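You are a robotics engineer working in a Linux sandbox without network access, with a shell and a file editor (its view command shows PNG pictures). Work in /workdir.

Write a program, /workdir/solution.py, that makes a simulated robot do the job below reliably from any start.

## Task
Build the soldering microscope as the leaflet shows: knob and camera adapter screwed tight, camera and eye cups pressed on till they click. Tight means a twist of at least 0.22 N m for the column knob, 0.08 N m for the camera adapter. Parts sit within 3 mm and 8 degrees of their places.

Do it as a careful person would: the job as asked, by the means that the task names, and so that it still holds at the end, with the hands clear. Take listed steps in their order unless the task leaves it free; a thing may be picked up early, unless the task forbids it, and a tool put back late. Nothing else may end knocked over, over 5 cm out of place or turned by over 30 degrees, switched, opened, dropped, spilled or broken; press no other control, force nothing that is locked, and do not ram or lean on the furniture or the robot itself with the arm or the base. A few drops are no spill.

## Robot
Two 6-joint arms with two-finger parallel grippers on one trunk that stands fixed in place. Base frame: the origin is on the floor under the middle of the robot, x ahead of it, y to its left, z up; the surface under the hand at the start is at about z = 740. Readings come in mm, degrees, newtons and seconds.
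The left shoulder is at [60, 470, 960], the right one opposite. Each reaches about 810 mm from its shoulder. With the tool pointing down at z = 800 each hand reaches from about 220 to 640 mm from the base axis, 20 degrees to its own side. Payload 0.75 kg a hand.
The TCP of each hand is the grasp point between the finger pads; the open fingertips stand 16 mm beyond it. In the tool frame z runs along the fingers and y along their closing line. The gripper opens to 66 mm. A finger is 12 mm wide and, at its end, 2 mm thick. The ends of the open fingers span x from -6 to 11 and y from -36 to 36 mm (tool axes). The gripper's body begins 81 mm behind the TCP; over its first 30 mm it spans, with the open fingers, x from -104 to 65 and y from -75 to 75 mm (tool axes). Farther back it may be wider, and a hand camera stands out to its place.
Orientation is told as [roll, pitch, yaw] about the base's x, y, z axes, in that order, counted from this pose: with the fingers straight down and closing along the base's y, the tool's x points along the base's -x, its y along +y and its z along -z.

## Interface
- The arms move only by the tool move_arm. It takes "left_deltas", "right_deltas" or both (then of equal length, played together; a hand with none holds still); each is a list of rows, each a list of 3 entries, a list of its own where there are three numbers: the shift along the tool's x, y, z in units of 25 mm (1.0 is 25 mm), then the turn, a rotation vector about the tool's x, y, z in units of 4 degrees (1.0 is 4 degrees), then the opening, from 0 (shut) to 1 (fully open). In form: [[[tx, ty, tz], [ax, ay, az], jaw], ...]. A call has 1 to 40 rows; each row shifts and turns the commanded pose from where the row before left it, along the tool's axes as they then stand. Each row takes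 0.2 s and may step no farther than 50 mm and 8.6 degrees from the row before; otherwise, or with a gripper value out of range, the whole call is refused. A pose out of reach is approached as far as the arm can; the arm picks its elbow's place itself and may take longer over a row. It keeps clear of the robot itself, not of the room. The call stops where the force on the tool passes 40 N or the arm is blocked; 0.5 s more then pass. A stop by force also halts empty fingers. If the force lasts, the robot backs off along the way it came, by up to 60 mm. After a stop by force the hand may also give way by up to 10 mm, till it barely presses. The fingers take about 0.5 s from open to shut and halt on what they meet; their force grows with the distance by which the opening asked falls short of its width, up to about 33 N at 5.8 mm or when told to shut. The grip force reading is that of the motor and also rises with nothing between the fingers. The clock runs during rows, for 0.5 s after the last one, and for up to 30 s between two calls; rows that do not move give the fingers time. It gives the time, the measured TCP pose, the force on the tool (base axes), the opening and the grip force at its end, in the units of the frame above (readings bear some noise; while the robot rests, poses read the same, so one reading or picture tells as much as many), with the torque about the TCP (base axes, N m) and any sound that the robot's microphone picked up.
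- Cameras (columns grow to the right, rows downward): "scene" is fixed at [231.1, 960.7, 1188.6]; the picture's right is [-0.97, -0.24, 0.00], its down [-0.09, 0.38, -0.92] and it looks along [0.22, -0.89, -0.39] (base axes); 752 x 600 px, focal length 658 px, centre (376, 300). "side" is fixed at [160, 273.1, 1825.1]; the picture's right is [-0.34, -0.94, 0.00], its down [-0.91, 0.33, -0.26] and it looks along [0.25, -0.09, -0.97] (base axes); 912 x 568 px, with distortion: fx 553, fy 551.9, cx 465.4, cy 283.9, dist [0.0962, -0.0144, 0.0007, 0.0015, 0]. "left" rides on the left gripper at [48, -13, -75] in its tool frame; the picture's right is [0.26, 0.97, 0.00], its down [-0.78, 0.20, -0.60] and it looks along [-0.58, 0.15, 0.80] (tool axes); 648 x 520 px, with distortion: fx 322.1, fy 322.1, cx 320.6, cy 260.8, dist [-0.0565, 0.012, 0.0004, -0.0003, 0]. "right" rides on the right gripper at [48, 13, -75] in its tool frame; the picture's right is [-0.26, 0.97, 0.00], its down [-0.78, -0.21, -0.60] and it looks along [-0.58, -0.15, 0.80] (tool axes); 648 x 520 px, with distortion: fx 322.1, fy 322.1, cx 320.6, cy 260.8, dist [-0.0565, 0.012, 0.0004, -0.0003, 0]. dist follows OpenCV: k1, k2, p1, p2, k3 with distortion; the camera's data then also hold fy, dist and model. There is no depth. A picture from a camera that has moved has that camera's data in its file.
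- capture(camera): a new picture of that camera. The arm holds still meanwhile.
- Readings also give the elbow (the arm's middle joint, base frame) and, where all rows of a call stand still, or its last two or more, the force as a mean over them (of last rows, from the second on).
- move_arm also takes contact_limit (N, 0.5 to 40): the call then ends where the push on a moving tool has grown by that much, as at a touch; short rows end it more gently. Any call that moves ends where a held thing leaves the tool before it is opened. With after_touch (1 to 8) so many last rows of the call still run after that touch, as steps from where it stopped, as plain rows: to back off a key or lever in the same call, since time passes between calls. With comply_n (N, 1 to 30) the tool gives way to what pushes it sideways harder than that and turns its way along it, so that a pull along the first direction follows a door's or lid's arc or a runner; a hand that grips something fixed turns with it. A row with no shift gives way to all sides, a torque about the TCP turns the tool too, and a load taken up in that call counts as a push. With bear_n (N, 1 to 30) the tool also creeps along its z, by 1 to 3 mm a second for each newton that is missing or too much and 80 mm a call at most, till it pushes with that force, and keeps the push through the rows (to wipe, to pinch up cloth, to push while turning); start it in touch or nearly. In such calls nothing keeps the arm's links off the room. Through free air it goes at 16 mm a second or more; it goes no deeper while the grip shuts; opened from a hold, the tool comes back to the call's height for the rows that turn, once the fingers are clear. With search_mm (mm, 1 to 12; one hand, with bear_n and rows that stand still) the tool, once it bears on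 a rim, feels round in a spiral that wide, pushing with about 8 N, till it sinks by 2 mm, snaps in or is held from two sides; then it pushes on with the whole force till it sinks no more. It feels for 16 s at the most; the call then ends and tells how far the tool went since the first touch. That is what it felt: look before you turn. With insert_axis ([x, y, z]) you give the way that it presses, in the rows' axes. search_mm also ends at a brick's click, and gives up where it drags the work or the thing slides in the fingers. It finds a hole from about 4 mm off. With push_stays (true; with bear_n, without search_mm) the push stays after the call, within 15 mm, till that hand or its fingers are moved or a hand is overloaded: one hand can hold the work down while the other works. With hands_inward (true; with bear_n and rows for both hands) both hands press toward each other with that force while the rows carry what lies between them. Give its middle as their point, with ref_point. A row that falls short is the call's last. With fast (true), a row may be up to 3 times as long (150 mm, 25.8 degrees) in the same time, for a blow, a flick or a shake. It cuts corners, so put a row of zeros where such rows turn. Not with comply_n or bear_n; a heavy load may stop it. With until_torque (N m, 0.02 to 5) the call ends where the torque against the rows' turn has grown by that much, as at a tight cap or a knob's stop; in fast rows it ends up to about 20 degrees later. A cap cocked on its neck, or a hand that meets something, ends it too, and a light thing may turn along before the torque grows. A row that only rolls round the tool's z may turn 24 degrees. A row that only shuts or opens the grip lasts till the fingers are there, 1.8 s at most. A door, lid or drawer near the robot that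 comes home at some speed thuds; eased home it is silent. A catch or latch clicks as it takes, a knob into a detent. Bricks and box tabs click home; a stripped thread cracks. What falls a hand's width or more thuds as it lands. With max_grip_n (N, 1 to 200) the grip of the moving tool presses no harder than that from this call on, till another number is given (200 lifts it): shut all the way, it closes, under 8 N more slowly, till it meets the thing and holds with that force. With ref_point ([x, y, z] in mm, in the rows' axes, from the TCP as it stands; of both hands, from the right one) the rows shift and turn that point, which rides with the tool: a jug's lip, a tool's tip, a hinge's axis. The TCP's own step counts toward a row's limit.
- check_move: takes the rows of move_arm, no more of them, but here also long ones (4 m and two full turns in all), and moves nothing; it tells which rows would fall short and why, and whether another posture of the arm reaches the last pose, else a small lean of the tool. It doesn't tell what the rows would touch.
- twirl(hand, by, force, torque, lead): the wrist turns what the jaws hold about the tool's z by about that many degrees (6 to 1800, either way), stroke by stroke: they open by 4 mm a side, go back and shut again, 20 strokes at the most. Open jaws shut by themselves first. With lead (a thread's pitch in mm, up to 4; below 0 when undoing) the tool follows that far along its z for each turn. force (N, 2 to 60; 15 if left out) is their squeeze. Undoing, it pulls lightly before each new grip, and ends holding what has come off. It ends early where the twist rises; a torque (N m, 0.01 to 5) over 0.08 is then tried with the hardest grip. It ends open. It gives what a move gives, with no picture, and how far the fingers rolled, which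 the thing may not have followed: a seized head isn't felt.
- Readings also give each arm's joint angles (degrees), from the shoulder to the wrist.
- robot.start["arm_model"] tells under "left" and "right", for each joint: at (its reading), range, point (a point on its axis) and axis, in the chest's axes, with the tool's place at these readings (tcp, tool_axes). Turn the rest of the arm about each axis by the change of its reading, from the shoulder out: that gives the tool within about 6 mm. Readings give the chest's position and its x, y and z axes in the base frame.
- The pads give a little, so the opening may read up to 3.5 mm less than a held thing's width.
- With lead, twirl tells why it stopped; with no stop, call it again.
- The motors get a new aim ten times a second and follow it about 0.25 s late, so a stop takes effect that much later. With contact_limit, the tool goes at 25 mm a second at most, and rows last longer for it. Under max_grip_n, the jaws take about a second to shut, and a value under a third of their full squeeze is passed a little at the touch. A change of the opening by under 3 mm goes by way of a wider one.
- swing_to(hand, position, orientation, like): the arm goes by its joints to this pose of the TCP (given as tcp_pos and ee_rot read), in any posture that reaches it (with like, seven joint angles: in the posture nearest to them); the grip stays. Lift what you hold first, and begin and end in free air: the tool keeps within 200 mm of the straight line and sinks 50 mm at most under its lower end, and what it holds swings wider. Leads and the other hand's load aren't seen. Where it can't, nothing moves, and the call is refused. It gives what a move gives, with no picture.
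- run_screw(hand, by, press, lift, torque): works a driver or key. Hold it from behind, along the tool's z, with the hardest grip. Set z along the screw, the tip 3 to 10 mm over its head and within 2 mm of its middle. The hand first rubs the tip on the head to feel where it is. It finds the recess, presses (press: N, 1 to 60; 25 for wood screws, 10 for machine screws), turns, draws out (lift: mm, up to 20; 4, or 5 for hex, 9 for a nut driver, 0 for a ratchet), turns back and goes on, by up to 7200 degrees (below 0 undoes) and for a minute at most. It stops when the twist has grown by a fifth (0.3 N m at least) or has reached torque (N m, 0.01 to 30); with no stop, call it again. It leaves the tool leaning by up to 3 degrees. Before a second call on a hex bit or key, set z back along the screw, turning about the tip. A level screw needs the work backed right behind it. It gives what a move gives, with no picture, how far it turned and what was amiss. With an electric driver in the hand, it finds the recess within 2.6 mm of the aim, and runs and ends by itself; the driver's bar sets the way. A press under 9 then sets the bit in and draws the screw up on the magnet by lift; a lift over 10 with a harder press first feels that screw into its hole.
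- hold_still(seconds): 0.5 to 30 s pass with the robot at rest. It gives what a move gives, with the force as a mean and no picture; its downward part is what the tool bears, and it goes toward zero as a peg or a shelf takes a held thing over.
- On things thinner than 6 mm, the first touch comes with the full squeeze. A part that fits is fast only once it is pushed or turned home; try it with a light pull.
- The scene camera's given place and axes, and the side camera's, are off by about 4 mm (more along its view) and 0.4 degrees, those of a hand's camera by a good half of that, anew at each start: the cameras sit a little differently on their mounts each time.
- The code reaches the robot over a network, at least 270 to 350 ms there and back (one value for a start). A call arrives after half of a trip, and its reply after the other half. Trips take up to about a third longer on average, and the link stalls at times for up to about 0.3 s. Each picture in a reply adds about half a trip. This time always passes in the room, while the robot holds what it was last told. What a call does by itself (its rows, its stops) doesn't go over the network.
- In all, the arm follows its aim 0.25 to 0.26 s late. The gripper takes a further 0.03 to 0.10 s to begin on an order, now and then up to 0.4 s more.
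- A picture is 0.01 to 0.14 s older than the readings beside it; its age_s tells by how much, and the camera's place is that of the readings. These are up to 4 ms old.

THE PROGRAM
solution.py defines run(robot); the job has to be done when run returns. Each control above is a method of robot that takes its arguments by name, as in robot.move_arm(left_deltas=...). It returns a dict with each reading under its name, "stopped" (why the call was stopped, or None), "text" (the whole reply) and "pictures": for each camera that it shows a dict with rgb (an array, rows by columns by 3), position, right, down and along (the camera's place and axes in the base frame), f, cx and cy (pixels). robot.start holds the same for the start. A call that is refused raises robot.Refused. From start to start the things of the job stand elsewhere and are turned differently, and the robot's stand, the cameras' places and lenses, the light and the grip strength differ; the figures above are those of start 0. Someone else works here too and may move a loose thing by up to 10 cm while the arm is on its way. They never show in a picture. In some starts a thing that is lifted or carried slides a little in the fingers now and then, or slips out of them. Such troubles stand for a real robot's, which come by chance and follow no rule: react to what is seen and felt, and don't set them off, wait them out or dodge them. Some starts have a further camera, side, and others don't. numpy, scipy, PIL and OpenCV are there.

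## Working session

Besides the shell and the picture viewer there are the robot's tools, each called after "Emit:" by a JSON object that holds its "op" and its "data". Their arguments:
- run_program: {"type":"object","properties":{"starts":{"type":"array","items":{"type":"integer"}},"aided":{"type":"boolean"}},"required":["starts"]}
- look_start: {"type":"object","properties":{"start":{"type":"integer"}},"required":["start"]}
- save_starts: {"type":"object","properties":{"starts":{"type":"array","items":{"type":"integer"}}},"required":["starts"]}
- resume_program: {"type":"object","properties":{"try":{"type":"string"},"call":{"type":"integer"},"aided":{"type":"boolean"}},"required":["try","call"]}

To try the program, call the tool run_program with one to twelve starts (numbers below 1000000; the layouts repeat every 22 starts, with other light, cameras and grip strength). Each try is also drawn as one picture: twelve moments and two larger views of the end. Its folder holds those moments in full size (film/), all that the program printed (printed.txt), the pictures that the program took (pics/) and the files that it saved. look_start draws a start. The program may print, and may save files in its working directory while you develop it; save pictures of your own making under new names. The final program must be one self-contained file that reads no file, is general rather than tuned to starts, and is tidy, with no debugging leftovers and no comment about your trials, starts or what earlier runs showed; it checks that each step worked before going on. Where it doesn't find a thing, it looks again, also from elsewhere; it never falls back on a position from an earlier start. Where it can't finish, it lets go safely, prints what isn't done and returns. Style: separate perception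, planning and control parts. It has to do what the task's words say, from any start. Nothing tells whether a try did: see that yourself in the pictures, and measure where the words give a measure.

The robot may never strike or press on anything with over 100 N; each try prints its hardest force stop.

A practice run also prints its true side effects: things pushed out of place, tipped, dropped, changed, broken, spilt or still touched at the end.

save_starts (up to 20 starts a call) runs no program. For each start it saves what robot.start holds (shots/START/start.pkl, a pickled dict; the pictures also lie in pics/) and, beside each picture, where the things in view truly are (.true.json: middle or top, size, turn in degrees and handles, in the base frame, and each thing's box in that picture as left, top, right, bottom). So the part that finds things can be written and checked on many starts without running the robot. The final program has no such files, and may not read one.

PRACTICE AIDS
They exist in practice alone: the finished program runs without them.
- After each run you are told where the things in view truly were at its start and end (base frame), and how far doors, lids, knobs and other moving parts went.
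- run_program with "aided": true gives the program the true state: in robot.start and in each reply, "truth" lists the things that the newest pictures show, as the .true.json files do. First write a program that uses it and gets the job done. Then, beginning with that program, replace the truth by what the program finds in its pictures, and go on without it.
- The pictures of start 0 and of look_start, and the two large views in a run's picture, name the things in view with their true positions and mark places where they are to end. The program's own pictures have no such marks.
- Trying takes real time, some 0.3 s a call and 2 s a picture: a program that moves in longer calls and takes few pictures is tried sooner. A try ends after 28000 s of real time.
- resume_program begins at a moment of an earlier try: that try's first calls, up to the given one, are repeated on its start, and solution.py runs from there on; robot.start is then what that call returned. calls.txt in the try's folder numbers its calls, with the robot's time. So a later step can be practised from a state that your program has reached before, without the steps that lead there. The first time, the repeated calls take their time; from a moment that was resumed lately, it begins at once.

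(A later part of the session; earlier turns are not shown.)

```bash
cd /workdir && cat src/c_vision.py
```

```text
# ======================================================================================
# Perception: pictures, edges and pose fitting
# ======================================================================================


def sample(image, uv):
    """Bilinear values of an image at pixel places of any shape."""
    flat = np.asarray(uv, np.float32).reshape(-1, 2)
    padded = np.concatenate([flat, np.zeros((-len(flat) % 256, 2), np.float32)]).reshape(-1, 256, 2)
    values = cv2.remap(image, padded, None, cv2.INTER_LINEAR, borderMode=cv2.BORDER_REPLICATE)
    return values.reshape(-1, *image.shape[2:])[:len(flat)].reshape(uv.shape[:-1] + image.shape[2:]).astype(np.float32)


class View:
    """A picture with its lens, its camera's pose and the convex bodies that block its sight."""

    def __init__(self, picture):
        self.image = np.ascontiguousarray(picture["rgb"], np.uint8)
        self.focal = np.array([picture["f"], picture.get("fy") or picture["f"]], float)
        self.centre = np.array([picture["cx"], picture["cy"]], float)
        self.dist = np.array(picture["dist"] if picture.get("dist") is not None else np.zeros(5), float)
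        u, _, vt = np.linalg.svd(np.array([picture["right"], picture["down"], picture["along"]], float).T)
        self.pose = pose(picture["position"], u @ vt)
        self.size = np.array(self.image.shape[1::-1])
        self.cov = spread(4.0, 0.4)
        self.blockers = []
        self.gain = np.ones(3)

    @property
    def eye(self):
        return self.pose[:3, 3]

    def nudge(self, twist):
        self.pose = nudged(self.pose, twist)

    def project(self, points):
        p = (np.asarray(points, float) - self.eye) @ self.pose[:3, :3]
        flat = np.clip(p[..., :2] / np.maximum(p[..., 2:], 1.0), -2, 2)
        x, y = flat[..., 0], flat[..., 1]
        k1, k2, p1, p2 = self.dist[:4]
        r2 = x * x + y * y
        grow = 1 + k1 * np.minimum(r2, 2.5) + k2 * np.minimum(r2, 2.5) ** 2
        uv = np.stack([x * grow + 2 * p1 * x * y + p2 * (r2 + 2 * x * x),
                       y * grow + p1 * (r2 + 2 * y * y) + 2 * p2 * x * y], -1) * self.focal + self.centre
        return np.where(p[..., 2:] > 10, uv, -1e4)

    def rays(self, uv):
        lens = np.array([[self.focal[0], 0, self.centre[0]], [0, self.focal[1], self.centre[1]], [0, 0, 1]])
        flat = cv2.undistortPoints(np.asarray(uv, float).reshape(-1, 1, 2), lens, self.dist).reshape(-1, 2)
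        return unit(np.c_[flat, np.ones(len(flat))]) @ self.pose[:3, :3].T

    def on_level(self, uv, z):
        rays = self.rays(uv)
        return self.eye + rays * ((z - self.eye[2]) / np.minimum(rays[:, 2:], -1e-3))

    def inside(self, uv, margin=4):
        return ((uv > margin) & (uv < self.size - 1 - margin)).all(-1)

    def pixel_size(self, point):
        """Millimetres that a pixel spans at a point."""
        return max(float((point - self.eye) @ self.pose[:3, 2]), 20.0) / self.focal[0]

    def blocked_depth(self, rays):
        """Depth at which each ray enters one of the blocking bodies, given as planes in the camera's frame."""
        depth, rays = np.full(len(rays), np.inf), (rays @ self.pose[:3, :3]).T.astype(np.float32)
        for planes in self.blockers:
            slope = planes[:, :3].astype(np.float32) @ rays + np.float32(1e-9)
            t = -planes[:, 3:].astype(np.float32) / slope
            enter, leave = (t * (slope < 0)).max(0), np.where(slope > 0, t, np.float32(1e9)).min(0)
            depth = np.where((enter < leave) & (enter > 0), np.minimum(depth, enter), depth)
        return depth

    def shade(self, scene, rays):
        """Expected depth, piece, normal and colour along rays; mirrors and the unknown are NaN."""
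        depth, piece, normal = scene.cast(self.eye, rays)
        on_top = np.einsum("ni,ni->n", normal, scene.frames[piece, :3, 2]) > 0.9
        colour = np.where(on_top[:, None], scene.tops[piece], scene.sides[piece])
        colour = colour * (0.64 + 0.36 * np.clip(normal[:, 2:], -0.5, 1)) * self.gain
        colour[piece < 0] = np.nan
        return depth, piece, normal, colour


class Edges:
    """Points on the visible edges of a solid in a view, with the contrast expected across them."""

    def __init__(self, view, solid, others, step=4.0, limit=260):
        sizes = np.linalg.norm(solid.frames[:, :3, 3] - view.eye, axis=1) / view.focal[0]
        piece, place, tangent = solid.outline(view.eye, np.maximum(step * sizes, 1.0))
        points = solid.points_at(piece, place)
        uv = view.project(points)
        keep = np.nonzero(view.inside(uv))[0]
        piece, place, points, uv = piece[keep], place[keep], points[keep], uv[keep]
        contour = ~solid.is_box[piece] & (tangent[keep, 2] == 1)
        tangent = np.einsum("nij,nj->ni", solid.frames[piece, :3, :3], tangent[keep])
        sight = points - view.eye
        depth = np.linalg.norm(sight, axis=1)
        across = np.cross(unit(sight), tangent)
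        clear = np.linalg.norm(across, axis=1) > 0.2
        across = unit(across)
        pixel = (depth / view.focal[0])[:, None]
        scene = Solid.union([solid] + list(others))
        rays = unit(np.concatenate([sight + across * pixel * k for k in (-0.1, 0.1, -1.6, 1.6)]))
        hit, which, normal, colour = (a.reshape(4, len(points), *a.shape[1:]) for a in view.shade(scene, rays))
        own = (which[:2] >= 0) & (which[:2] < len(solid)) & (hit[:2] < depth + 4 * np.sqrt(pixel[:, 0]))
        jump = np.abs(np.minimum(hit[0], 1e5) - np.minimum(hit[1], 1e5)) > 1.5
        crease = np.einsum("ni,ni->n", normal[0], normal[1]) < 0.8
        painted = np.nan_to_num(np.abs(colour[0] - colour[1]).sum(1)) > 30
        painted |= np.isnan(colour[0, :, 0]) != np.isnan(colour[1, :, 0])
        in_sight = (hit[:2] > depth - 1.2) | (contour & (which[:2] == piece))
        clear &= own.any(0) & in_sight.all(0) & (jump | crease | painted)
        clear &= hit[2:].min(0) > depth - 25
        for k in (-3.0, 3.0):
            clear &= view.blocked_depth(unit(sight + across * pixel * k)) > depth + 1.0
        contrast = colour[3] - colour[2]
        clear &= ~(np.linalg.norm(contrast, axis=1) < 7)
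        keep = np.nonzero(clear)[0]
        keep = keep[np.unique(np.round(uv[keep] / 1.5), axis=0, return_index=True)[1]]
        keep = np.sort(keep)[np.linspace(0, len(keep) - 1, min(limit, len(keep))).astype(int)]
        self.piece, self.place = piece[keep], place[keep]
        self.set_points(view, points[keep], tangent[keep], across[keep], np.nan_to_num(contrast[keep]))

    def set_points(self, view, points, tangent, across, contrast):
        self.points, self.uv, self.contrast = points, view.project(points), contrast
        self.sure = np.linalg.norm(contrast, axis=1) > 55
        self.normal = unit(view.project(points + 0.2 * tangent) - self.uv)[:, ::-1] * [1, -1]
        self.normal *= np.sign((self.normal * (view.project(points + 0.2 * across) - self.uv)).sum(1))[:, None]

    def __len__(self):
        return len(self.points)

    def response(self, gradient):
        """How well gradients (points, places, colour) answer to the expected contrast."""
        length = np.linalg.norm(gradient, axis=2)
        along = np.einsum("npc,nc->np", gradient, unit(self.contrast))
        return np.where(self.sure[:, None], np.maximum(1.5 * along - 0.5 * length, 0), 0.8 * length)

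    def match(self, view, reach):
        """Offset (pixels) along each normal of the best edge in reach, its weight, and its brighter side."""
        steps = np.arange(-math.ceil(reach) - 2, math.ceil(reach) + 2.1, 0.5)
        line = self.uv[:, None] + self.normal[:, None] * steps[:, None]
        run = (self.normal[:, ::-1] * [1, -1])[:, None]
        profile = sum(sample(view.image, line + k * run) for k in (-1, 0, 1)) / 3
        gradient = profile[:, 3:] - profile[:, :-3]
        steps = (steps[3:] + steps[:-3]) / 2
        response = self.response(gradient)
        middle = response[:, 1:-1]
        peak = (middle >= response[:, :-2]) & (middle > response[:, 2:])
        strength = middle / (middle + 14.0)
        score = peak * strength ** 2 * np.exp(-0.5 * (steps[1:-1] / reach) ** 2)
        rows, best = np.arange(len(self)), score.argmax(1)
        before, top, after = (response[rows, best + k] for k in range(3))
        offset = steps[best + 1] + 0.25 * (before - after) / np.minimum(before - 2 * top + after, -1e-6)
        weight = np.where((score[rows, best] > 0) & (top > 5), strength[rows, best], 0.0)
        return offset, weight, np.sign(gradient[rows, best + 1].sum(1))

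    def best_shift(self, view, reach, rolls=(0.0,)):
        """Shift of the picture (pixels) and roll about the edges' middle that match best."""
        step = max(1.0, reach / 14)
        image = cv2.GaussianBlur(view.image, (0, 0), 0.6 * step)
        axis = np.arange(-reach, reach + 0.1, step)
        shifts = np.stack(np.meshgrid(axis, axis), -1).reshape(-1, 2)
        middle, best = self.uv.mean(0), (-1.0, shifts[0], 0.0)
        for roll in rolls:
            turn = rot_z(roll)[:2, :2]
            places = ((self.uv - middle) @ turn.T + middle)[:, None] + shifts
            across = (self.normal @ turn.T * step)[:, None]
            response = self.response(sample(image, places + across) - sample(image, places - across))
            score = (response / (response + 35.0) * view.inside(places, 1)).mean(0)
            score *= 1 - 0.12 * (shifts ** 2).sum(1) / reach ** 2
            best = max(best, (score.max(), shifts[score.argmax()], roll), key=lambda entry: entry[0])
        return best[1], best[2]

    def gradient(self, view):
        """Change of each point's place across its edge (pixels) with its place in space."""
        moved = view.project(self.points[:, None] + 0.05 * np.eye(3))
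        return np.einsum("nkc,nc->nk", moved - self.uv[:, None], self.normal) / 0.05


def twist_rows(gradient, points, origin):
    """Change of the edges' places with a twist about origin."""
    return np.c_[gradient, np.radians(np.cross(points - origin, gradient))]


class JoinedEdges(Edges):
    """An even choice of points from several sets of edges."""

    def __init__(self, sets, limit=220):
        total = sum(len(edges) for edges in sets)
        keep = np.linspace(0, total - 1, min(limit, total)).astype(int)
        for name in ("points", "uv", "normal", "contrast", "sure"):
            setattr(self, name, np.concatenate([getattr(edges, name) for edges in sets])[keep])


class FingerEdges(Edges):
    """The straight contours of the hand's own fingers, for a view whose pose is in the tool frame."""

    def __init__(self, view, opening):
        lines = ((TIP_FRONT, TIP_BACK, np.linspace(0.2, 0.8, 8)), (TIP_BACK, BACK_EDGE, np.linspace(0.04, 1, 30)),
                 (TIP_FRONT, FRONT_EDGE, np.linspace(0.05, 0.9, 24)))
        points = both_fingers(np.concatenate([a + np.outer(run, b - a) for a, b, run in lines]), opening)
        tangent = both_fingers(np.concatenate([np.tile(unit(b - a), (len(run), 1)) for a, b, run in lines]), 0)
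        inside = both_fingers(np.tile([4.0, 2.0, 5.0], (len(points) // 2, 1)), opening)
        self.set_points(view, points, tangent, unit(points - inside), np.full(points.shape, 100.0))


def robust_step(rows, offsets, weights, scales, information, pull):
    """Least squares that discounts far offsets, with a prior given as information and its pull."""
    step = np.zeros(len(pull))
    for share in (1.0, 0.7, 0.5):
        weighted = rows * (weights / (1 + ((offsets - rows @ step) / (share * scales)) ** 2) ** 2)[:, None]
        total = information + rows.T @ weighted
        step = np.linalg.solve(total, pull + weighted.T @ offsets)
    return step, total


def fit_mount(hand, sights):
    """Pose of a hand's camera in the tool frame, from (view, opening) pairs that show its fingers."""
    mount, information = nominal_mount(hand), np.linalg.inv(spread(2.5, 0.25))
    for reach in (0, 12, 8, 5, 3, 2, 2):
        blocks = []
        for view, opening in sights:
            kept, view.pose = view.pose, mount
            edges = FingerEdges(view, opening)
            if reach:
                offset, weight, _ = edges.match(view, reach)
            else:
                offset, weight = edges.normal @ edges.best_shift(view, 26)[0], 0.01
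            rows = -twist_rows(edges.gradient(view), edges.points, view.eye)
            blocks.append((rows, offset, weight * view.inside(edges.uv)))
            view.pose = kept
        pull = information @ twist_between(mount, nominal_mount(hand))
        rows, offsets, weights = (np.concatenate(column) for column in zip(*blocks))
        mount = nudged(mount, robust_step(rows, offsets, weights, reach or 60, information, pull)[0])
    return mount


class Fit:
    """Adjusts cameras and uncertain things till the things' edges lie on those of the pictures.

    A carried thing rides with the camera. `support` is the share of a thing's edge points that were found,
    `seen` their number.
    """

    def __init__(self, views, things, world, carried=None):
        self.views, self.things, self.world, self.carried = views, things, world, carried
        self.movers = [m for m in list(views) + list(things) if m.cov is not None]
        count = 6 * len(self.movers)
        self.prior, self.moved = np.eye(count + len(views)) / 0.2 ** 2, np.zeros(count + len(views))
        for mover in self.movers:
            self.prior[self.slot(mover), self.slot(mover)] = np.linalg.inv(mover.cov)
        self.cov = np.linalg.inv(self.prior)
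        self.support, self.seen = dict.fromkeys(things, 0.0), dict.fromkeys(things, 0)

    def slot(self, mover):
        index = 6 * self.movers.index(mover)
        return slice(index, index + 6)

    def cov_of(self, mover):
        return self.cov[self.slot(mover), self.slot(mover)]

    def sightings(self):
        """For each thing in each view: its edges and their change with the unknowns."""
        found = []
        for thing in self.things:
            solid, others = thing.solid, self.world.solids(without=[thing])
            for view in self.views:
                if view.inside(view.project(apply(thing.pose, thing.kind.skin[::5]))).any():
                    edges = Edges(view, solid, others)
                    if len(edges) > 8:
                        gradient, rows = edges.gradient(view), np.zeros((len(edges), len(self.moved)))
                        if thing is not self.carried and view.cov is not None:
                            rows[:, self.slot(view)] = -twist_rows(gradient, edges.points, view.eye)
                        if thing.cov is not None:
                            rows[:, self.slot(thing)] = twist_rows(gradient, edges.points, thing.middle)
                        found.append((view, thing, edges, rows))
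        return found

    def doubt(self, rows):
        """How far (pixels) edges may lie from where they are expected."""
        return 3.5 * math.sqrt(np.einsum("ni,ij,nj->n", rows, self.cov, rows).mean())

    def solve(self, blocks):
        rows, offsets, weights, scales = (np.concatenate([np.broadcast_to(b[k], b[0].shape[:1 + (k == 0)]) for b in blocks])
                                          for k in range(4))
        step, information = robust_step(rows, offsets, weights, scales, self.prior, -self.prior @ self.moved)
        self.cov = np.linalg.inv(information)
        self.moved[:6 * len(self.movers)] += step[:6 * len(self.movers)]
        for mover in reversed(self.movers):
            before = mover.pose
            mover.nudge(step[self.slot(mover)])
            if self.carried is not None and mover in self.views:
                self.carried.pose = mover.pose @ inverse(before) @ self.carried.pose
        return step

    def shift_roughly(self, groups):
        """Moves each group of sightings of one view as a whole to where it matches best."""
        blocks = []
        for group in groups:
            view, rows = group[0][0], np.concatenate([entry[3] for entry in group])
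            reach = min(self.doubt(rows), 60.0)
            if reach > 4:
                rolls = np.arange(-6, 6.1, 2) if reach > 25 and group[0][1].cov is None else (0.0,)
                chosen = JoinedEdges([entry[2] for entry in group])
                shift, roll = chosen.best_shift(view, reach, rolls)
                edges = JoinedEdges([entry[2] for entry in group], len(rows))
                motion = (edges.uv - chosen.uv.mean(0)) @ (rot_z(roll)[:2, :2].T - np.eye(2)) + shift
                blocks.append((rows, (edges.normal * motion).sum(1), 4 / len(rows) / max(1.5, reach / 12) ** 2, 1e3))
        if blocks:
            self.solve(blocks)
        return bool(blocks)

    def run(self, rough=True):
        found = self.sightings()
        if rough:
            groups = [[s for s in found if s[0] is view and s[1].cov is None] for view in self.views]
            if self.shift_roughly([group for group in groups if group]):
                found = self.sightings()
            if self.shift_roughly([[s] for s in found if s[1].cov is not None]):
                found = self.sightings()
        reaches = {(view, thing): min(self.doubt(rows) + 1, 12.0) for view, thing, _, rows in found}
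        for round_ in range(7):
            if not found:
                break
            blocks = []
            for view, thing, edges, rows in found:
                reach = max(reaches.get((view, thing), 2.0) * 0.65 ** round_, 2.0)
                offset, weight, brighter = edges.match(view, reach)
                rows[:, 6 * len(self.movers) + self.views.index(view)] = -brighter
                noise = math.hypot(0.5, 0.12 / view.pixel_size(thing.middle))
                blocks.append((rows, offset, weight * min(1.0, 70 / len(edges)) / noise ** 2, reach))
            step = self.solve(blocks)
            change = max(np.abs(block[0] @ step).mean() for block in blocks)
            if round_ == 6 or (round_ > 0 and change < 0.35 and max(block[3] for block in blocks) < 3):
                self.judge(found, blocks, step)
                break
            found = self.sightings()
        return self

    def judge(self, found, blocks, step):
        for (view, thing, _, _), (rows, offset, weight, _) in zip(found, blocks):
            close = np.abs(offset - rows @ step) < max(1.0, 0.45 / view.pixel_size(thing.middle))
            self.support[thing] += (close & (weight > 0)).sum()
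            self.seen[thing] += len(offset)
        for thing in self.things:
            self.support[thing] /= max(self.seen[thing], 1)


class Calibration:
    """Running estimate of how an arm's true tool pose differs from the one that its motors read.

    The unknowns: shift and tilt of the arm's foot, an offset for each joint, the sag of four joints under
    the arm's weight, an offset of the tool, and a rest that holds only near the latest picture.
    """

    DEVIATIONS = np.r_[12, 12, 5, 0.15, 0.15, 1.2, 1.2, 1.2, 2.5, 2.5, 2.5, 1, 1, 0.7, 0.7, [0.3] * 3, [0.15] * 3,
                       [0.5] * 3, [0.12] * 3]
    SHIFT, TILT, OFFSET, SAG, TOOL, REST = (slice(a, b) for a, b in ((0, 3), (3, 5), (5, 11), (11, 15), (15, 21), (21, 27)))

    def __init__(self, hand):
        self.hand, self.mount = hand, nominal_mount(hand)
        self.value, self.cov = np.zeros(len(self.DEVIATIONS)), np.diag(self.DEVIATIONS ** 2)
        self.latest = pose()

    def loads(self, q):
        """Gravity's torque on the joints that sag, each as a share of its greatest."""
        T, points, axes = chain(self.hand, q)
        hand = apply(T, (-10, 0, -115))
        fore = (points[2] + points[3]) / 2
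        levers = np.array([(hand + fore + points[2]) / 3, (hand + fore) / 2, hand, hand]) - points[1:5]
        return (axes[1:5, 1] * levers[:, 0] - axes[1:5, 0] * levers[:, 1]) / [480, 270, 85, 85]

    def nearness(self, T):
        gap = twist_between(self.latest, T)
        return math.exp(-(norm(gap[:3]) / 200) ** 2 - (norm(gap[3:]) / 30) ** 2)

    def foot(self):
        root = shoulder(self.hand)
        return shifted(turned_about(pose(), root, rot_vec(np.r_[self.value[self.TILT], 0])), self.value[self.SHIFT])

    def true_joints(self, q):
        q = q + self.value[self.OFFSET]
        q[1:5] += self.value[self.SAG] * self.loads(q)
        return q

    def tool(self, q):
        """True tool pose at the joint readings q."""
        T = self.foot() @ forward(self.hand, self.true_joints(q)) @ nudged(pose(), self.value[self.TOOL])
        return nudged(T, self.value[self.REST] * self.nearness(T))

    def joints(self, T):
        """Joint readings at which the tool truly has the pose T; None if it is out of reach."""
        T = nudged(T, -self.value[self.REST] * self.nearness(T))
        q = joints_for(self.hand, inverse(self.foot()) @ T @ inverse(nudged(pose(), self.value[self.TOOL])))
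        if q is None:
            return None
        q[1:5] -= self.value[self.SAG] * self.loads(q)
        return q - self.value[self.OFFSET]

    def place(self, view, q):
        """Gives a picture taken at q its camera's expected pose, and returns how that depends on the unknowns."""
        share, rest = self.nearness(self.tool(q)), self.REST
        self.latest = self.tool(q)
        self.value[rest] *= share
        self.cov[rest] *= share
        self.cov[:, rest] *= share
        self.cov[rest, rest] += np.diag(self.DEVIATIONS[rest] ** 2) * (1.01 - share ** 2)
        T = self.tool(q)
        view.pose = T @ self.mount
        _, points, axes = chain(self.hand, self.true_joints(q))

        def shifts(directions):
            return np.c_[directions, 0 * directions]

        def turns(directions, through):
            return np.c_[np.radians(np.cross(directions, view.eye - through)), directions]

        joints, own, base = turns(axes, points), T[:3, :3].T, np.eye(3)
        change = np.r_[shifts(base), turns(base[:2], points[0]), joints, joints[1:5] * self.loads(q)[:, None],
                       shifts(own), turns(own, T[:3, 3]), shifts(base), turns(base, T[:3, 3])].T
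        view.cov = change @ self.cov @ change.T
        return change

    def learn(self, change, twist, prior, posterior):
        """Takes in that a fit moved the camera by a twist and narrowed its covariance."""
        gain = self.cov @ change.T @ np.linalg.inv(prior)
        self.value += gain @ twist
        self.cov -= gain @ (prior - posterior) @ gain.T
```

```bash
cd /workdir && cat src/d_detect.py
```

```text
# ======================================================================================
# Perception: finding the mat and the parts
# ======================================================================================


def is_green(colours):
    r, g, b = np.moveaxis(colours, -1, 0)
    return (g > 1.35 * r) & (g > 1.03 * b) & (g < 1.7 * b) & (g > 45)


def table_grid(spacing, z):
    """Points over the part of the table that the arms can reach: (x, y, 3)."""
    x, y = np.meshgrid(np.arange(190, 900, spacing), np.arange(-880, 760, spacing), indexing="ij")
    return np.stack([x, y, np.full(x.shape, z)], -1).astype(float)


def find_mat(views):
    """Pose of the mat, and so of the stand on it, from the green in some views; None if there is too little."""
    spacing = 5.0
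    grid = table_grid(spacing, TABLE_Z + MAT_TOP)
    votes = np.zeros(grid.shape[:2], np.float32)
    for view in views:
        uv = view.project(grid)
        colours = sample(view.image, uv)
        votes += view.inside(uv) * np.where(is_green(colours), 1.0, -1.0 * (colours.sum(-1) > 300))
    axis = np.arange(-450, 451, spacing)
    around = np.stack(np.meshgrid(axis, axis, indexing="ij"), -1)
    best = (40000 / spacing ** 2, None)
    for yaw in np.arange(-40, 40.1, 2):
        x, y = np.moveaxis(around @ rot_z(yaw)[:2, :2], -1, 0)
        shape = (x > MAT_X[0]) & (x < MAT_X[1]) & (np.abs(y) < MAT_Y) & ~((x > -87) & (x < 131) & (np.abs(y) < 84))
        score = cv2.filter2D(votes, -1, shape.astype(np.float32), borderType=cv2.BORDER_CONSTANT)
        if score.max() > best[0]:
            best = (score.max(), pose(grid.reshape(-1, 3)[score.argmax()] - MAT_TOP * UP, rot_z(yaw)))
    return best[1]


GROUND, DARK, PALE, BLUISH, YELLOWISH, REDDISH, PURPLISH, ODD = PAINTS = range(8)
PAINT_OF = {GREEN: GROUND, WOOD: GROUND, BROWN: GROUND, BLACK: DARK, GLASS: DARK, NAVY: DARK, WHITE: PALE,
            BLUE: BLUISH, YELLOW: YELLOWISH, BRASS: YELLOWISH, RED: REDDISH}
# Mean and deviation of the logarithms of brightness, of red over green and of red over blue.
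SHADES = ((GROUND, (4.76, -0.59, -0.44), (0.24, 0.06, 0.05)), (GROUND, (5.10, 0.03, 0.11), (0.22, 0.03, 0.022)),
          (DARK, (3.98, -0.03, -0.09), (0.25, 0.06, 0.06)), (DARK, (3.40, -0.28, -0.20), (0.40, 0.22, 0.18)),
          (PALE, (5.48, 0.00, 0.00), (0.15, 0.03, 0.025)), (PALE, (4.90, -0.08, -0.04), (0.28, 0.08, 0.06)),
          (BLUISH, (4.40, -0.65, -1.20), (0.45, 0.16, 0.20)), (YELLOWISH, (4.30, 0.00, 0.85), (0.50, 0.25, 0.25)),
          (YELLOWISH, (4.60, 0.27, 1.50), (0.45, 0.14, 0.35)), (REDDISH, (4.40, 0.85, 0.95), (0.40, 0.22, 0.22)),
          (PURPLISH, (4.20, 0.35, -0.40), (0.45, 0.15, 0.15)), (ODD, (4.40, -0.20, -0.10), (1.20, 1.50, 1.50)))


def paint_shares(colours):
    """The probability of each paint (first axis) for each colour."""
    r, g, b = (np.log(channel + 8, dtype=np.float32) for channel in np.moveaxis(colours, -1, 0))
    features, shares = ((r + g + b) / 3, r - g, r - b), np.zeros((len(PAINTS),) + r.shape, np.float32)
    for paint, means, deviations in SHADES:
        distance = sum(((feature - mean) / deviation) ** 2 for feature, mean, deviation in zip(features, means, deviations))
        shares[paint] += np.exp(-0.5 * np.minimum(distance, 60)) / math.prod(deviations)
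    return shares / shares.sum(0)


def paints_hit(solid, piece, normal):
    """The paint that rays met on a solid; that of mirrors is odd."""
    on_top = np.einsum("ni,ni->n", normal, solid.frames[piece, :3, 2]) > 0.9
    tops, sides = (np.array([PAINT_OF.get(tuple(colour), ODD) for colour in colours]) for colours in (solid.tops, solid.sides))
    return np.where(on_top, tops[piece], sides[piece])


class Evidence:
    """What each place of a view says for or against a yet unknown thing of each paint being there.

    Votes lie on a pinhole grid of half the picture's resolution; what is known to be there, on one of a quarter.
    """

    def __init__(self, view, world, without=()):
        self.view, self.focal, self.half = view, view.focal[0] / 2, (view.size * 0.135).astype(int) * 2
        x, y = np.meshgrid(*(np.arange(-half, half) + 0.5 for half in self.half))
        rays = np.stack([x, y, np.full(x.shape, self.focal)], -1) @ view.pose[:3, :3].T
        uv = view.project(view.eye + rays)
        colours = sample(cv2.GaussianBlur(view.image, (3, 3), 0.7), uv)
        self.rays = unit(rays[::2, ::2] + rays[1::2, 1::2]).astype(np.float32)
        blocked = np.isfinite(view.blocked_depth(self.rays.reshape(-1, 3))).reshape(self.rays.shape[:2])
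        blocked = cv2.dilate((blocked | ~view.inside(uv[::2, ::2], 1)).astype(np.uint8), np.ones((3, 3)))
        self.depth = np.where(blocked, 0, np.inf).astype(np.float32)
        x, y, _ = np.moveaxis(apply(inverse(world.mat.pose), view.eye + self.rays * (
            (TABLE_Z - view.eye[2]) / np.minimum(self.rays[..., 2:], -1e-3))), -1, 0)
        on_bench = (x > BENCH_X[0]) & (x < BENCH_X[1]) & (np.abs(y) < BENCH_Y) & (self.depth > 0)
        self.known = np.repeat(~on_bench[None], len(PAINTS), 0)
        self.known[GROUND], self.known[ODD], self.shares = True, False, None
        for thing in world.things():
            if thing is not world.mat and thing not in without:
                self.explain(thing.solid, thing is world.leaflet)
        for solid in world.clutter:
            self.explain(solid)
        bare = on_bench & np.isinf(self.depth)
        expected = np.where((ground_height(x, y) > 0)[bare, None], GREEN, WOOD)
        gain = np.median(colours[::2, ::2][bare] / expected, 0) if bare.sum() > 300 else view.gain
        self.shares = (paint_shares(colours / gain) * 100).astype(np.uint8)
        self.votes = np.zeros((len(PAINTS), 2 * self.half[1] + 1, 2 * self.half[0]), np.int8)
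        self.count_votes(0, len(self.depth))

    def count_votes(self, first, last):
        known = self.known[:, first:last].repeat(2, 1).repeat(2, 2)
        shares = self.shares[:, 2 * first:2 * last].astype(np.float32)
        against = shares * (known * np.float32(0.9) + np.float32(0.35))
        votes = shares * ~known - (against.sum(0) - against)
        votes[ODD] = np.maximum(votes[PALE], 0.45 * votes[DARK])
        self.votes[:, 2 * first:2 * last] = votes

    def explain(self, solid, patterned=False):
        """Takes in that a solid is there: it hides what lies behind it, and its paints say nothing new."""
        centre = solid.frames[:, :3, 3].mean(0)
        radius = (np.linalg.norm(solid.frames[:, :3, 3] - centre, axis=1) + solid.reach).max()
        towards = (centre - self.view.eye).astype(np.float32)
        near = self.rays @ towards > math.sqrt(max(towards @ towards - radius ** 2, 0))
        if not near.any():
            return
        depth, piece, normal = solid.cast(self.view.eye, self.rays[near].astype(float))
        self.depth[near] = np.minimum(self.depth[near], depth * (self.rays[near] @ self.view.pose[:3, 2]))
        paints, shown = paints_hit(solid, piece, normal), np.zeros(near.shape, np.uint8)
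        for paint in PAINTS[DARK:ODD]:
            shown[near] = (patterned | (paints == ODD) | (paints == paint)) & (piece >= 0)
            self.known[paint] |= cv2.dilate(shown, np.ones((3, 3))) > 0
        if self.shares is not None:
            rows = np.nonzero(near.any(1))[0]
            self.count_votes(max(rows[0] - 1, 0), min(rows[-1] + 2, len(near)))

    def cells(self, x, y, z):
        """Cells of the votes for points in the camera's frame; hidden points get a cell without votes, -1."""
        scale = np.float32(self.focal) / np.maximum(z, 1)
        column, row = (np.clip(p * scale + np.float32(half), 0, 2 * half - 1).astype(np.int32) for p, half in zip((x, y), self.half))
        shown = (z < self.depth.take((row >> 1) * int(self.half[0]) + (column >> 1))) & (z > 20)
        return (row * int(2 * self.half[0]) + column + 1) * shown - 1

    def cells_at(self, points):
        T = inverse(self.view.pose).astype(np.float32)
        return self.cells(*(T[:3, :3] @ points.reshape(-1, 3).T.astype(np.float32) + T[:3, 3:])).reshape(points.shape[:-1])

    def weight(self, points):
        """How much the view counts at some places: it goes with the pixels that a thing there covers."""
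        return np.minimum((self.focal * 2 / np.linalg.norm(points - self.view.eye, axis=-1)) ** 2, 2.0)


class Looks:
    """How a kind at rest looks from above: for each direction, visible points, their paints and the area they fill.

    Mirrors that face the ground look like it, and are left out.
    """

    def __init__(self, kind, rest, count=90):
        self.kind, self.rest = kind, rest
        self.turns_matter = not (kind.is_round and abs(rest[2, 2]) > 0.99)
        self.directions = np.array([rot_z(137.5 * k) @ [math.sqrt(1 - z * z), 0, z] for k, z in enumerate(np.linspace(0.99, 0.2, 40))])
        centred = pose(-rest @ kind.middle, rest)
        solid, skin = kind.solid.placed(centred), apply(centred, kind.skin)
        cloud, points, paints, areas = np.c_[np.arange(600) / 600, np.arange(600) * 0.618034 % 1], [], [], []
        for direction in self.directions:
            axes, eye = swing(UP, direction)[:, :2], direction * 8 * kind.radius
            low, size = (skin @ axes).min(0), np.ptp(skin @ axes, axis=0)
            rays = unit((low + cloud * size) @ axes.T - eye)
            depth, piece, normal = solid.cast(eye, rays)
            paint, reflected = paints_hit(solid, piece, normal), 2 * (normal @ direction) * normal[:, 2] - direction[2]
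            hits = np.nonzero((piece >= 0) & ((paint != ODD) | (reflected > -0.1)))[0]
            chosen = hits[np.linspace(0, len(hits) - 1, count).astype(int)]
            points.append((eye + rays[chosen] * depth[chosen, None]).T)
            paints.append(paint[chosen])
            areas.append(size.prod() * len(hits) / len(cloud))
        self.points, self.paints, self.areas = np.array(points, np.float32), np.array(paints), np.array(areas)
        self.feet = skin[np.argsort(skin[:, 2])[:len(skin) // 2:math.ceil(len(skin) / 500)]]

    def facing(self, directions):
        return (directions @ self.directions.T).argmax(-1)


@functools.cache
def looks_of(kind):
    return [Looks(kind, rest) for rest in kind.rests]


def turns_about(axis, degrees):
    """Rotation matrices about one axis by many angles."""
    cross, angles = np.cross(np.eye(3), axis), np.radians(degrees)[:, None, None]
    return np.eye(3) + np.sin(angles) * cross + (1 - np.cos(angles)) * (cross @ cross)


class Guess:
    """A kind in one of its rests at a place on the bench; a state is x, y, yaw and the tilt off the mat's edge."""

    def __init__(self, looks, state, score=0.0, lift=0.0):
        self.looks, self.kind, self.state, self.score, self.lift = looks, looks.kind, np.array(state, float), score, lift
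        self.refined, self.age, self.share = False, -1, 0.0
        self.fitted, self.support = None, 1.0

    @property
    def worth(self):
        return self.score * min(max(self.support - 0.3, 0.0) / 0.6, 1.0)

    def placements(self, states):
        """Middles and axes, in the mat's frame, of the thing set down in some states."""
        x, y = self.state[:2]
        beyond = (MAT_X[0] - x, x - MAT_X[1], -MAT_Y - y, y - MAT_Y)
        edge = ((0, -1, 0), (0, 1, 0), (1, 0, 0), (-1, 0, 0))[int(np.argmax(beyond))]
        upright = turns_about(UP, states[:, 2])
        feet = self.looks.feet @ upright.transpose(0, 2, 1)
        astride = np.ptp(ground_height(feet[..., 0] * 1.1 + states[:, :1], feet[..., 1] * 1.1 + states[:, 1:2]), axis=1) > 0
        axes = turns_about(edge, np.clip(states[:, 3], 0, 32) * astride * (max(beyond) > -0.4 * self.kind.radius)) @ upright
        feet = self.looks.feet @ axes.transpose(0, 2, 1)
        floor = ground_height(feet[..., 0] * 0.97 + states[:, :1], feet[..., 1] * 0.97 + states[:, 1:2])
        return np.c_[states[:, :2], (floor - feet[..., 2]).max(1) + self.lift], axes

    def pose_in(self, mat):
        middles, axes = self.placements(self.state[None])
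        return mat @ pose(middles[0], axes[0] @ self.looks.rest) @ pose(-self.kind.middle)

    def rate(self, states, evidence, mat):
        """The area that the thing explains in each state, summed over the views, and the most that it could."""
        looks, (middles, axes) = self.looks, self.placements(states)
        middles, axes = apply(mat, middles), mat[:3, :3] @ axes
        total, most = np.zeros(len(states)), np.zeros(len(states))
        for sight in evidence:
            T, facing = inverse(sight.view.pose), looks.facing(np.einsum("ni,nij->nj", sight.view.eye - middles, axes))
            points = (T[:3, :3] @ axes).astype(np.float32) @ looks.points[facing] + apply(T, middles)[..., None].astype(np.float32)
            cells = sight.cells(*points.transpose(1, 0, 2))
            weight = looks.areas[facing] * sight.weight(middles.mean(0))
            total += weight * sight.votes.take(cells + looks.paints[facing] * sight.votes[0].size).sum(1) / cells.shape[1] / 100
            most += weight * (cells >= 0).mean(1)
        return total, most

    def refine(self, evidence, mat, wander, first, rounds=7):
        """Searches round the state, at first among `first` states spread by `wander`."""
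        random = np.random.default_rng(1)
        wander = np.array(wander, float) * [1, 1, self.looks.turns_matter, 1]
        states = np.r_[self.state[None], self.state + random.uniform(-1, 1, (first, 4)) * wander]
        states[1::3, 2] += 180 * (wander[2] > 0 and self.kind is not LEAFLET)
        steps = np.minimum(wander * 0.6, [25, 25, 12, 7])
        for round_ in range(rounds):
            scores, most = self.rate(states, evidence, mat)
            order = np.argsort(-scores)
            best = states[order[:max(2, 10 - 2 * round_)]]
            states = np.r_[best, best[np.arange(48) % len(best)] + random.normal(size=(48, 4)) * steps * 0.72 ** round_]
        self.state, self.score, self.share, self.refined = best[0], scores[order[0]], scores[order[0]] / (most[order[0]] + 1), True


def is_level(thing, mat):
    """Whether a thing stands upright or upside down, all of it on one level."""
    x, y, _ = apply(inverse(mat) @ thing.pose, thing.kind.skin).T
    return abs(thing.pose[2, 2]) > 0.999 and np.ptp(ground_height(x, y)) == 0


class Finder:
    """Finds things on the bench in a set of views: the guess that explains most is taken first."""

    CELL, LEVELS, LEAST_SHARE, LEAST_SUPPORT = 5.0, 17, 0.15, 0.5

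    def __init__(self, views, world, without=()):
        self.world, self.mat = world, world.mat.pose
        self.evidence = [Evidence(view, world, without) for view in views]
        self.xs, self.ys = np.arange(BENCH_X[0] - 70, 420, self.CELL), np.arange(-BENCH_Y - 70, BENCH_Y + 70, self.CELL)

    def near(self, place, radius):
        """The views that show something round a place of the bench from close enough."""
        ring = apply(self.mat, np.array([(*place, ground_height(*place) + 15)]) + radius * corners((-1, 0, 1), (-1, 0, 1), (0,)))
        shown = [(sight.weight(ring[4]), sight) for sight in self.evidence if (sight.cells_at(ring) >= 0).any()]
        shown.sort(key=lambda entry: -entry[0])
        return [sight for weight, sight in shown[:12] if weight > 0.15 * shown[0][0]]

    def best_views(self, thing, count):
        points = apply(thing.pose, thing.kind.skin[::7])
        sights = sorted(self.evidence, key=lambda sight: -(sight.cells_at(points) >= 0).mean() ** 2 * sight.weight(thing.middle))
        return [sight.view for sight in sights[:count]]

    def volume(self, levels, columns=None):
        """Summed votes, in tenths, for each paint in the cells over the bench: (x, y, level, paint)."""
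        x, y = np.meshgrid(self.xs, self.ys, indexing="ij")
        columns = np.ones(x.shape, bool) if columns is None else columns
        floor = np.stack([x, y, ground_height(x, y)], -1)[columns]
        points = apply(self.mat, floor[:, None] + np.outer(np.arange(levels) + 0.5, UP * self.CELL)).astype(np.float32)
        summed = np.zeros(points.shape[:2] + (len(PAINTS),), np.float32)
        for sight in self.evidence:
            weight = sight.weight(points[:, 0]).astype(np.float32) / 100
            shown = np.nonzero((sight.cells_at(points[:, [0, -1]]) >= 0).any(1) & (weight > 0.002))[0]
            votes = sight.votes.reshape(len(PAINTS), -1).T.copy()
            summed[shown] += votes.take(sight.cells_at(points[shown]), 0) * weight[shown, None, None]
        votes = np.full(x.shape + summed.shape[1:], -15, np.int8)
        votes[columns] = np.clip(summed * 10, -15, 127)
        return votes

    def accept(self, solid, patterned=False):
        for sight in self.evidence:
            sight.explain(solid, patterned)

    def find_leaflet(self):
        guess, fits = Guess(Looks(LEAFLET, np.eye(3), 300), (380, 0, 0, 0)), []
        for wander in ((130, 420, 45, 0), (40, 40, 30, 0)):
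            guess.refine(self.evidence, self.mat, wander, 120, 5)
        if guess.share > self.LEAST_SHARE:
            for change in ((0, 0, 0, 0), (-15, 0, 8, 0), (-15, 0, -8, 0)):
                leaflet = Thing(LEAFLET, Guess(guess.looks, guess.state + change).pose_in(self.mat), spread((12, 12, 0), (0, 0, 4)))
                fit = Fit(self.best_views(leaflet, 8), [leaflet], self.world).run(rough=False)
                fits.append((fit.support[leaflet], len(fits), leaflet.pose))
            self.world.leaflet.pose = max(fits)[2]
            self.accept(self.world.leaflet.solid, True)

    def find_cloths(self):
        """Wide yellow or purple patches become clutter."""
        votes = self.volume(3)[:, :, 2]
        for paint in (YELLOWISH, PURPLISH):
            patches = cv2.morphologyEx((votes[..., paint] > 0).astype(np.uint8), cv2.MORPH_CLOSE, np.ones((3, 3)))
            count, labels, stats, _ = cv2.connectedComponentsWithStats(cv2.morphologyEx(patches, cv2.MORPH_OPEN, np.ones((3, 3))))
            for label in range(1, count):
                if stats[label, cv2.CC_STAT_AREA] * self.CELL ** 2 > 5000:
                    rows, columns = np.nonzero(labels == label)
                    strips = [(self.xs[rows[rows // 3 == k]], self.ys[columns[rows // 3 == k]]) for k in np.unique(rows // 3)]
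                    boxes = [box((x.min() - 3, x.max() + 3), (y.min() - 3, y.max() + 3), (0, 20), YELLOW) for x, y in strips]
                    self.world.clutter.append(Solid.of(sum(boxes, [])).placed(self.mat))
                    self.accept(self.world.clutter[-1])

    def first_guesses(self, kinds):
        """Places where each kind, in each of its rests, roughly agrees with the votes over the bench."""
        x, y = np.meshgrid(self.xs, self.ys, indexing="ij")
        filled = (self.volume(3)[..., DARK:PURPLISH].max((2, 3)) > 0).astype(np.uint8)
        votes = self.volume(self.LEVELS, cv2.dilate(filled, np.ones((7, 7))) > 0)
        seeds = (cv2.dilate(filled, np.ones((7, 7))) > 0) & (x > BENCH_X[0]) & (x < 350) & (np.abs(y) < BENCH_Y)
        strides = np.array(votes.strides) // votes.itemsize
        origins, guesses = np.argwhere(seeds) @ strides[:2], []
        for looks in itertools.chain(*map(looks_of, kinds)):
            facing = looks.facing(np.array([(0, 0, 1), (0.6, 0, 0.8), (-0.3, 0.52, 0.8), (-0.3, -0.52, 0.8)]))
            points, paints = np.hstack(looks.points[facing, :, ::6]).T, looks.paints[facing, ::6].ravel()
            for lift in (0.0, WASHER_PROPS)[:1 + (looks.kind is WASHER)]:
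                scores, yaws, by_yaw = np.full(x.shape, -1e9, np.float32), np.zeros(x.shape), []
                for yaw in range(0, 360 if looks.turns_matter else 1, 15):
                    cells = np.rint((points @ rot_z(yaw).T + (lift - looks.feet[0, 2]) * UP) / self.CELL - UP / 2).astype(int)
                    cells[:, 2] = np.clip(cells[:, 2], 0, self.LEVELS - 1)
                    found = votes.take((cells @ strides[:3] + paints)[:, None] + origins, mode="clip")
                    by_yaw.append(found.sum(0, dtype=np.int16) / (10 * len(found)))
                scores[seeds], yaws[seeds] = np.max(by_yaw, 0), 15 * np.argmax(by_yaw, 0)
                peaks = (scores > 0.0) & (scores >= cv2.dilate(scores, np.ones((7, 7))))
                guesses += [Guess(looks, (x[i, j], y[i, j], yaws[i, j], 0), (1.5 * scores[i, j] + 0.5) * looks.areas[facing].mean(), lift)
                            for i, j in np.argwhere(peaks)]
        return guesses

    def rate(self, guess, age):
        sights, guess.age = self.near(guess.state[:2], 0.6 * guess.kind.radius), age
        if guess.refined:
            guess.refine(sights, self.mat, (0, 0, 0, 0), 0, 1)
        else:
            guess.refine(sights, self.mat, (7, 7, 15, 25), 70)

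    def fit(self, guess):
        """Fits a guess to the edges in the views that show it best."""
        thing = Thing(guess.kind, guess.pose_in(self.mat), spread((2, 2, 0.7), (3, 3, 5)))
        if is_level(thing, self.mat):
            thing.cov = spread((2, 2, 0.4), (0.5, 0.5, 5))
        guess.support = Fit(self.best_views(thing, 4), [thing], self.world).run(rough=False).support[thing]
        guess.fitted = thing.pose

    def find(self, things):
        """Gives a pose to as many of the things as can be found; returns for each of those its guess."""
        missing, found = list(things), {}
        guesses = self.first_guesses(dict.fromkeys(thing.kind for thing in things))
        while guesses and missing:
            best = max(guesses, key=lambda guess: guess.worth)
            if best.age < len(found):
                self.rate(best, len(found))
            elif best.fitted is None:
                self.fit(best)
            else:
                thing = next(thing for thing in missing if thing.kind is best.kind)
                thing.pose, found[thing] = best.fitted, best
                missing.remove(thing)
                self.accept(thing.solid)
                kinds, covered = {thing.kind for thing in missing}, apply(inverse(self.mat) @ thing.pose, thing.kind.skin)
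                guesses = [g for g in guesses if g.kind in kinds and norm(g.state[:2] - best.state[:2]) > 12
                           and np.abs(covered[:, :2] - g.state[:2]).sum(1).min() > 7]
            if best in guesses and (best.share < self.LEAST_SHARE or best.support < self.LEAST_SUPPORT):
                guesses.remove(best)
        return found
```

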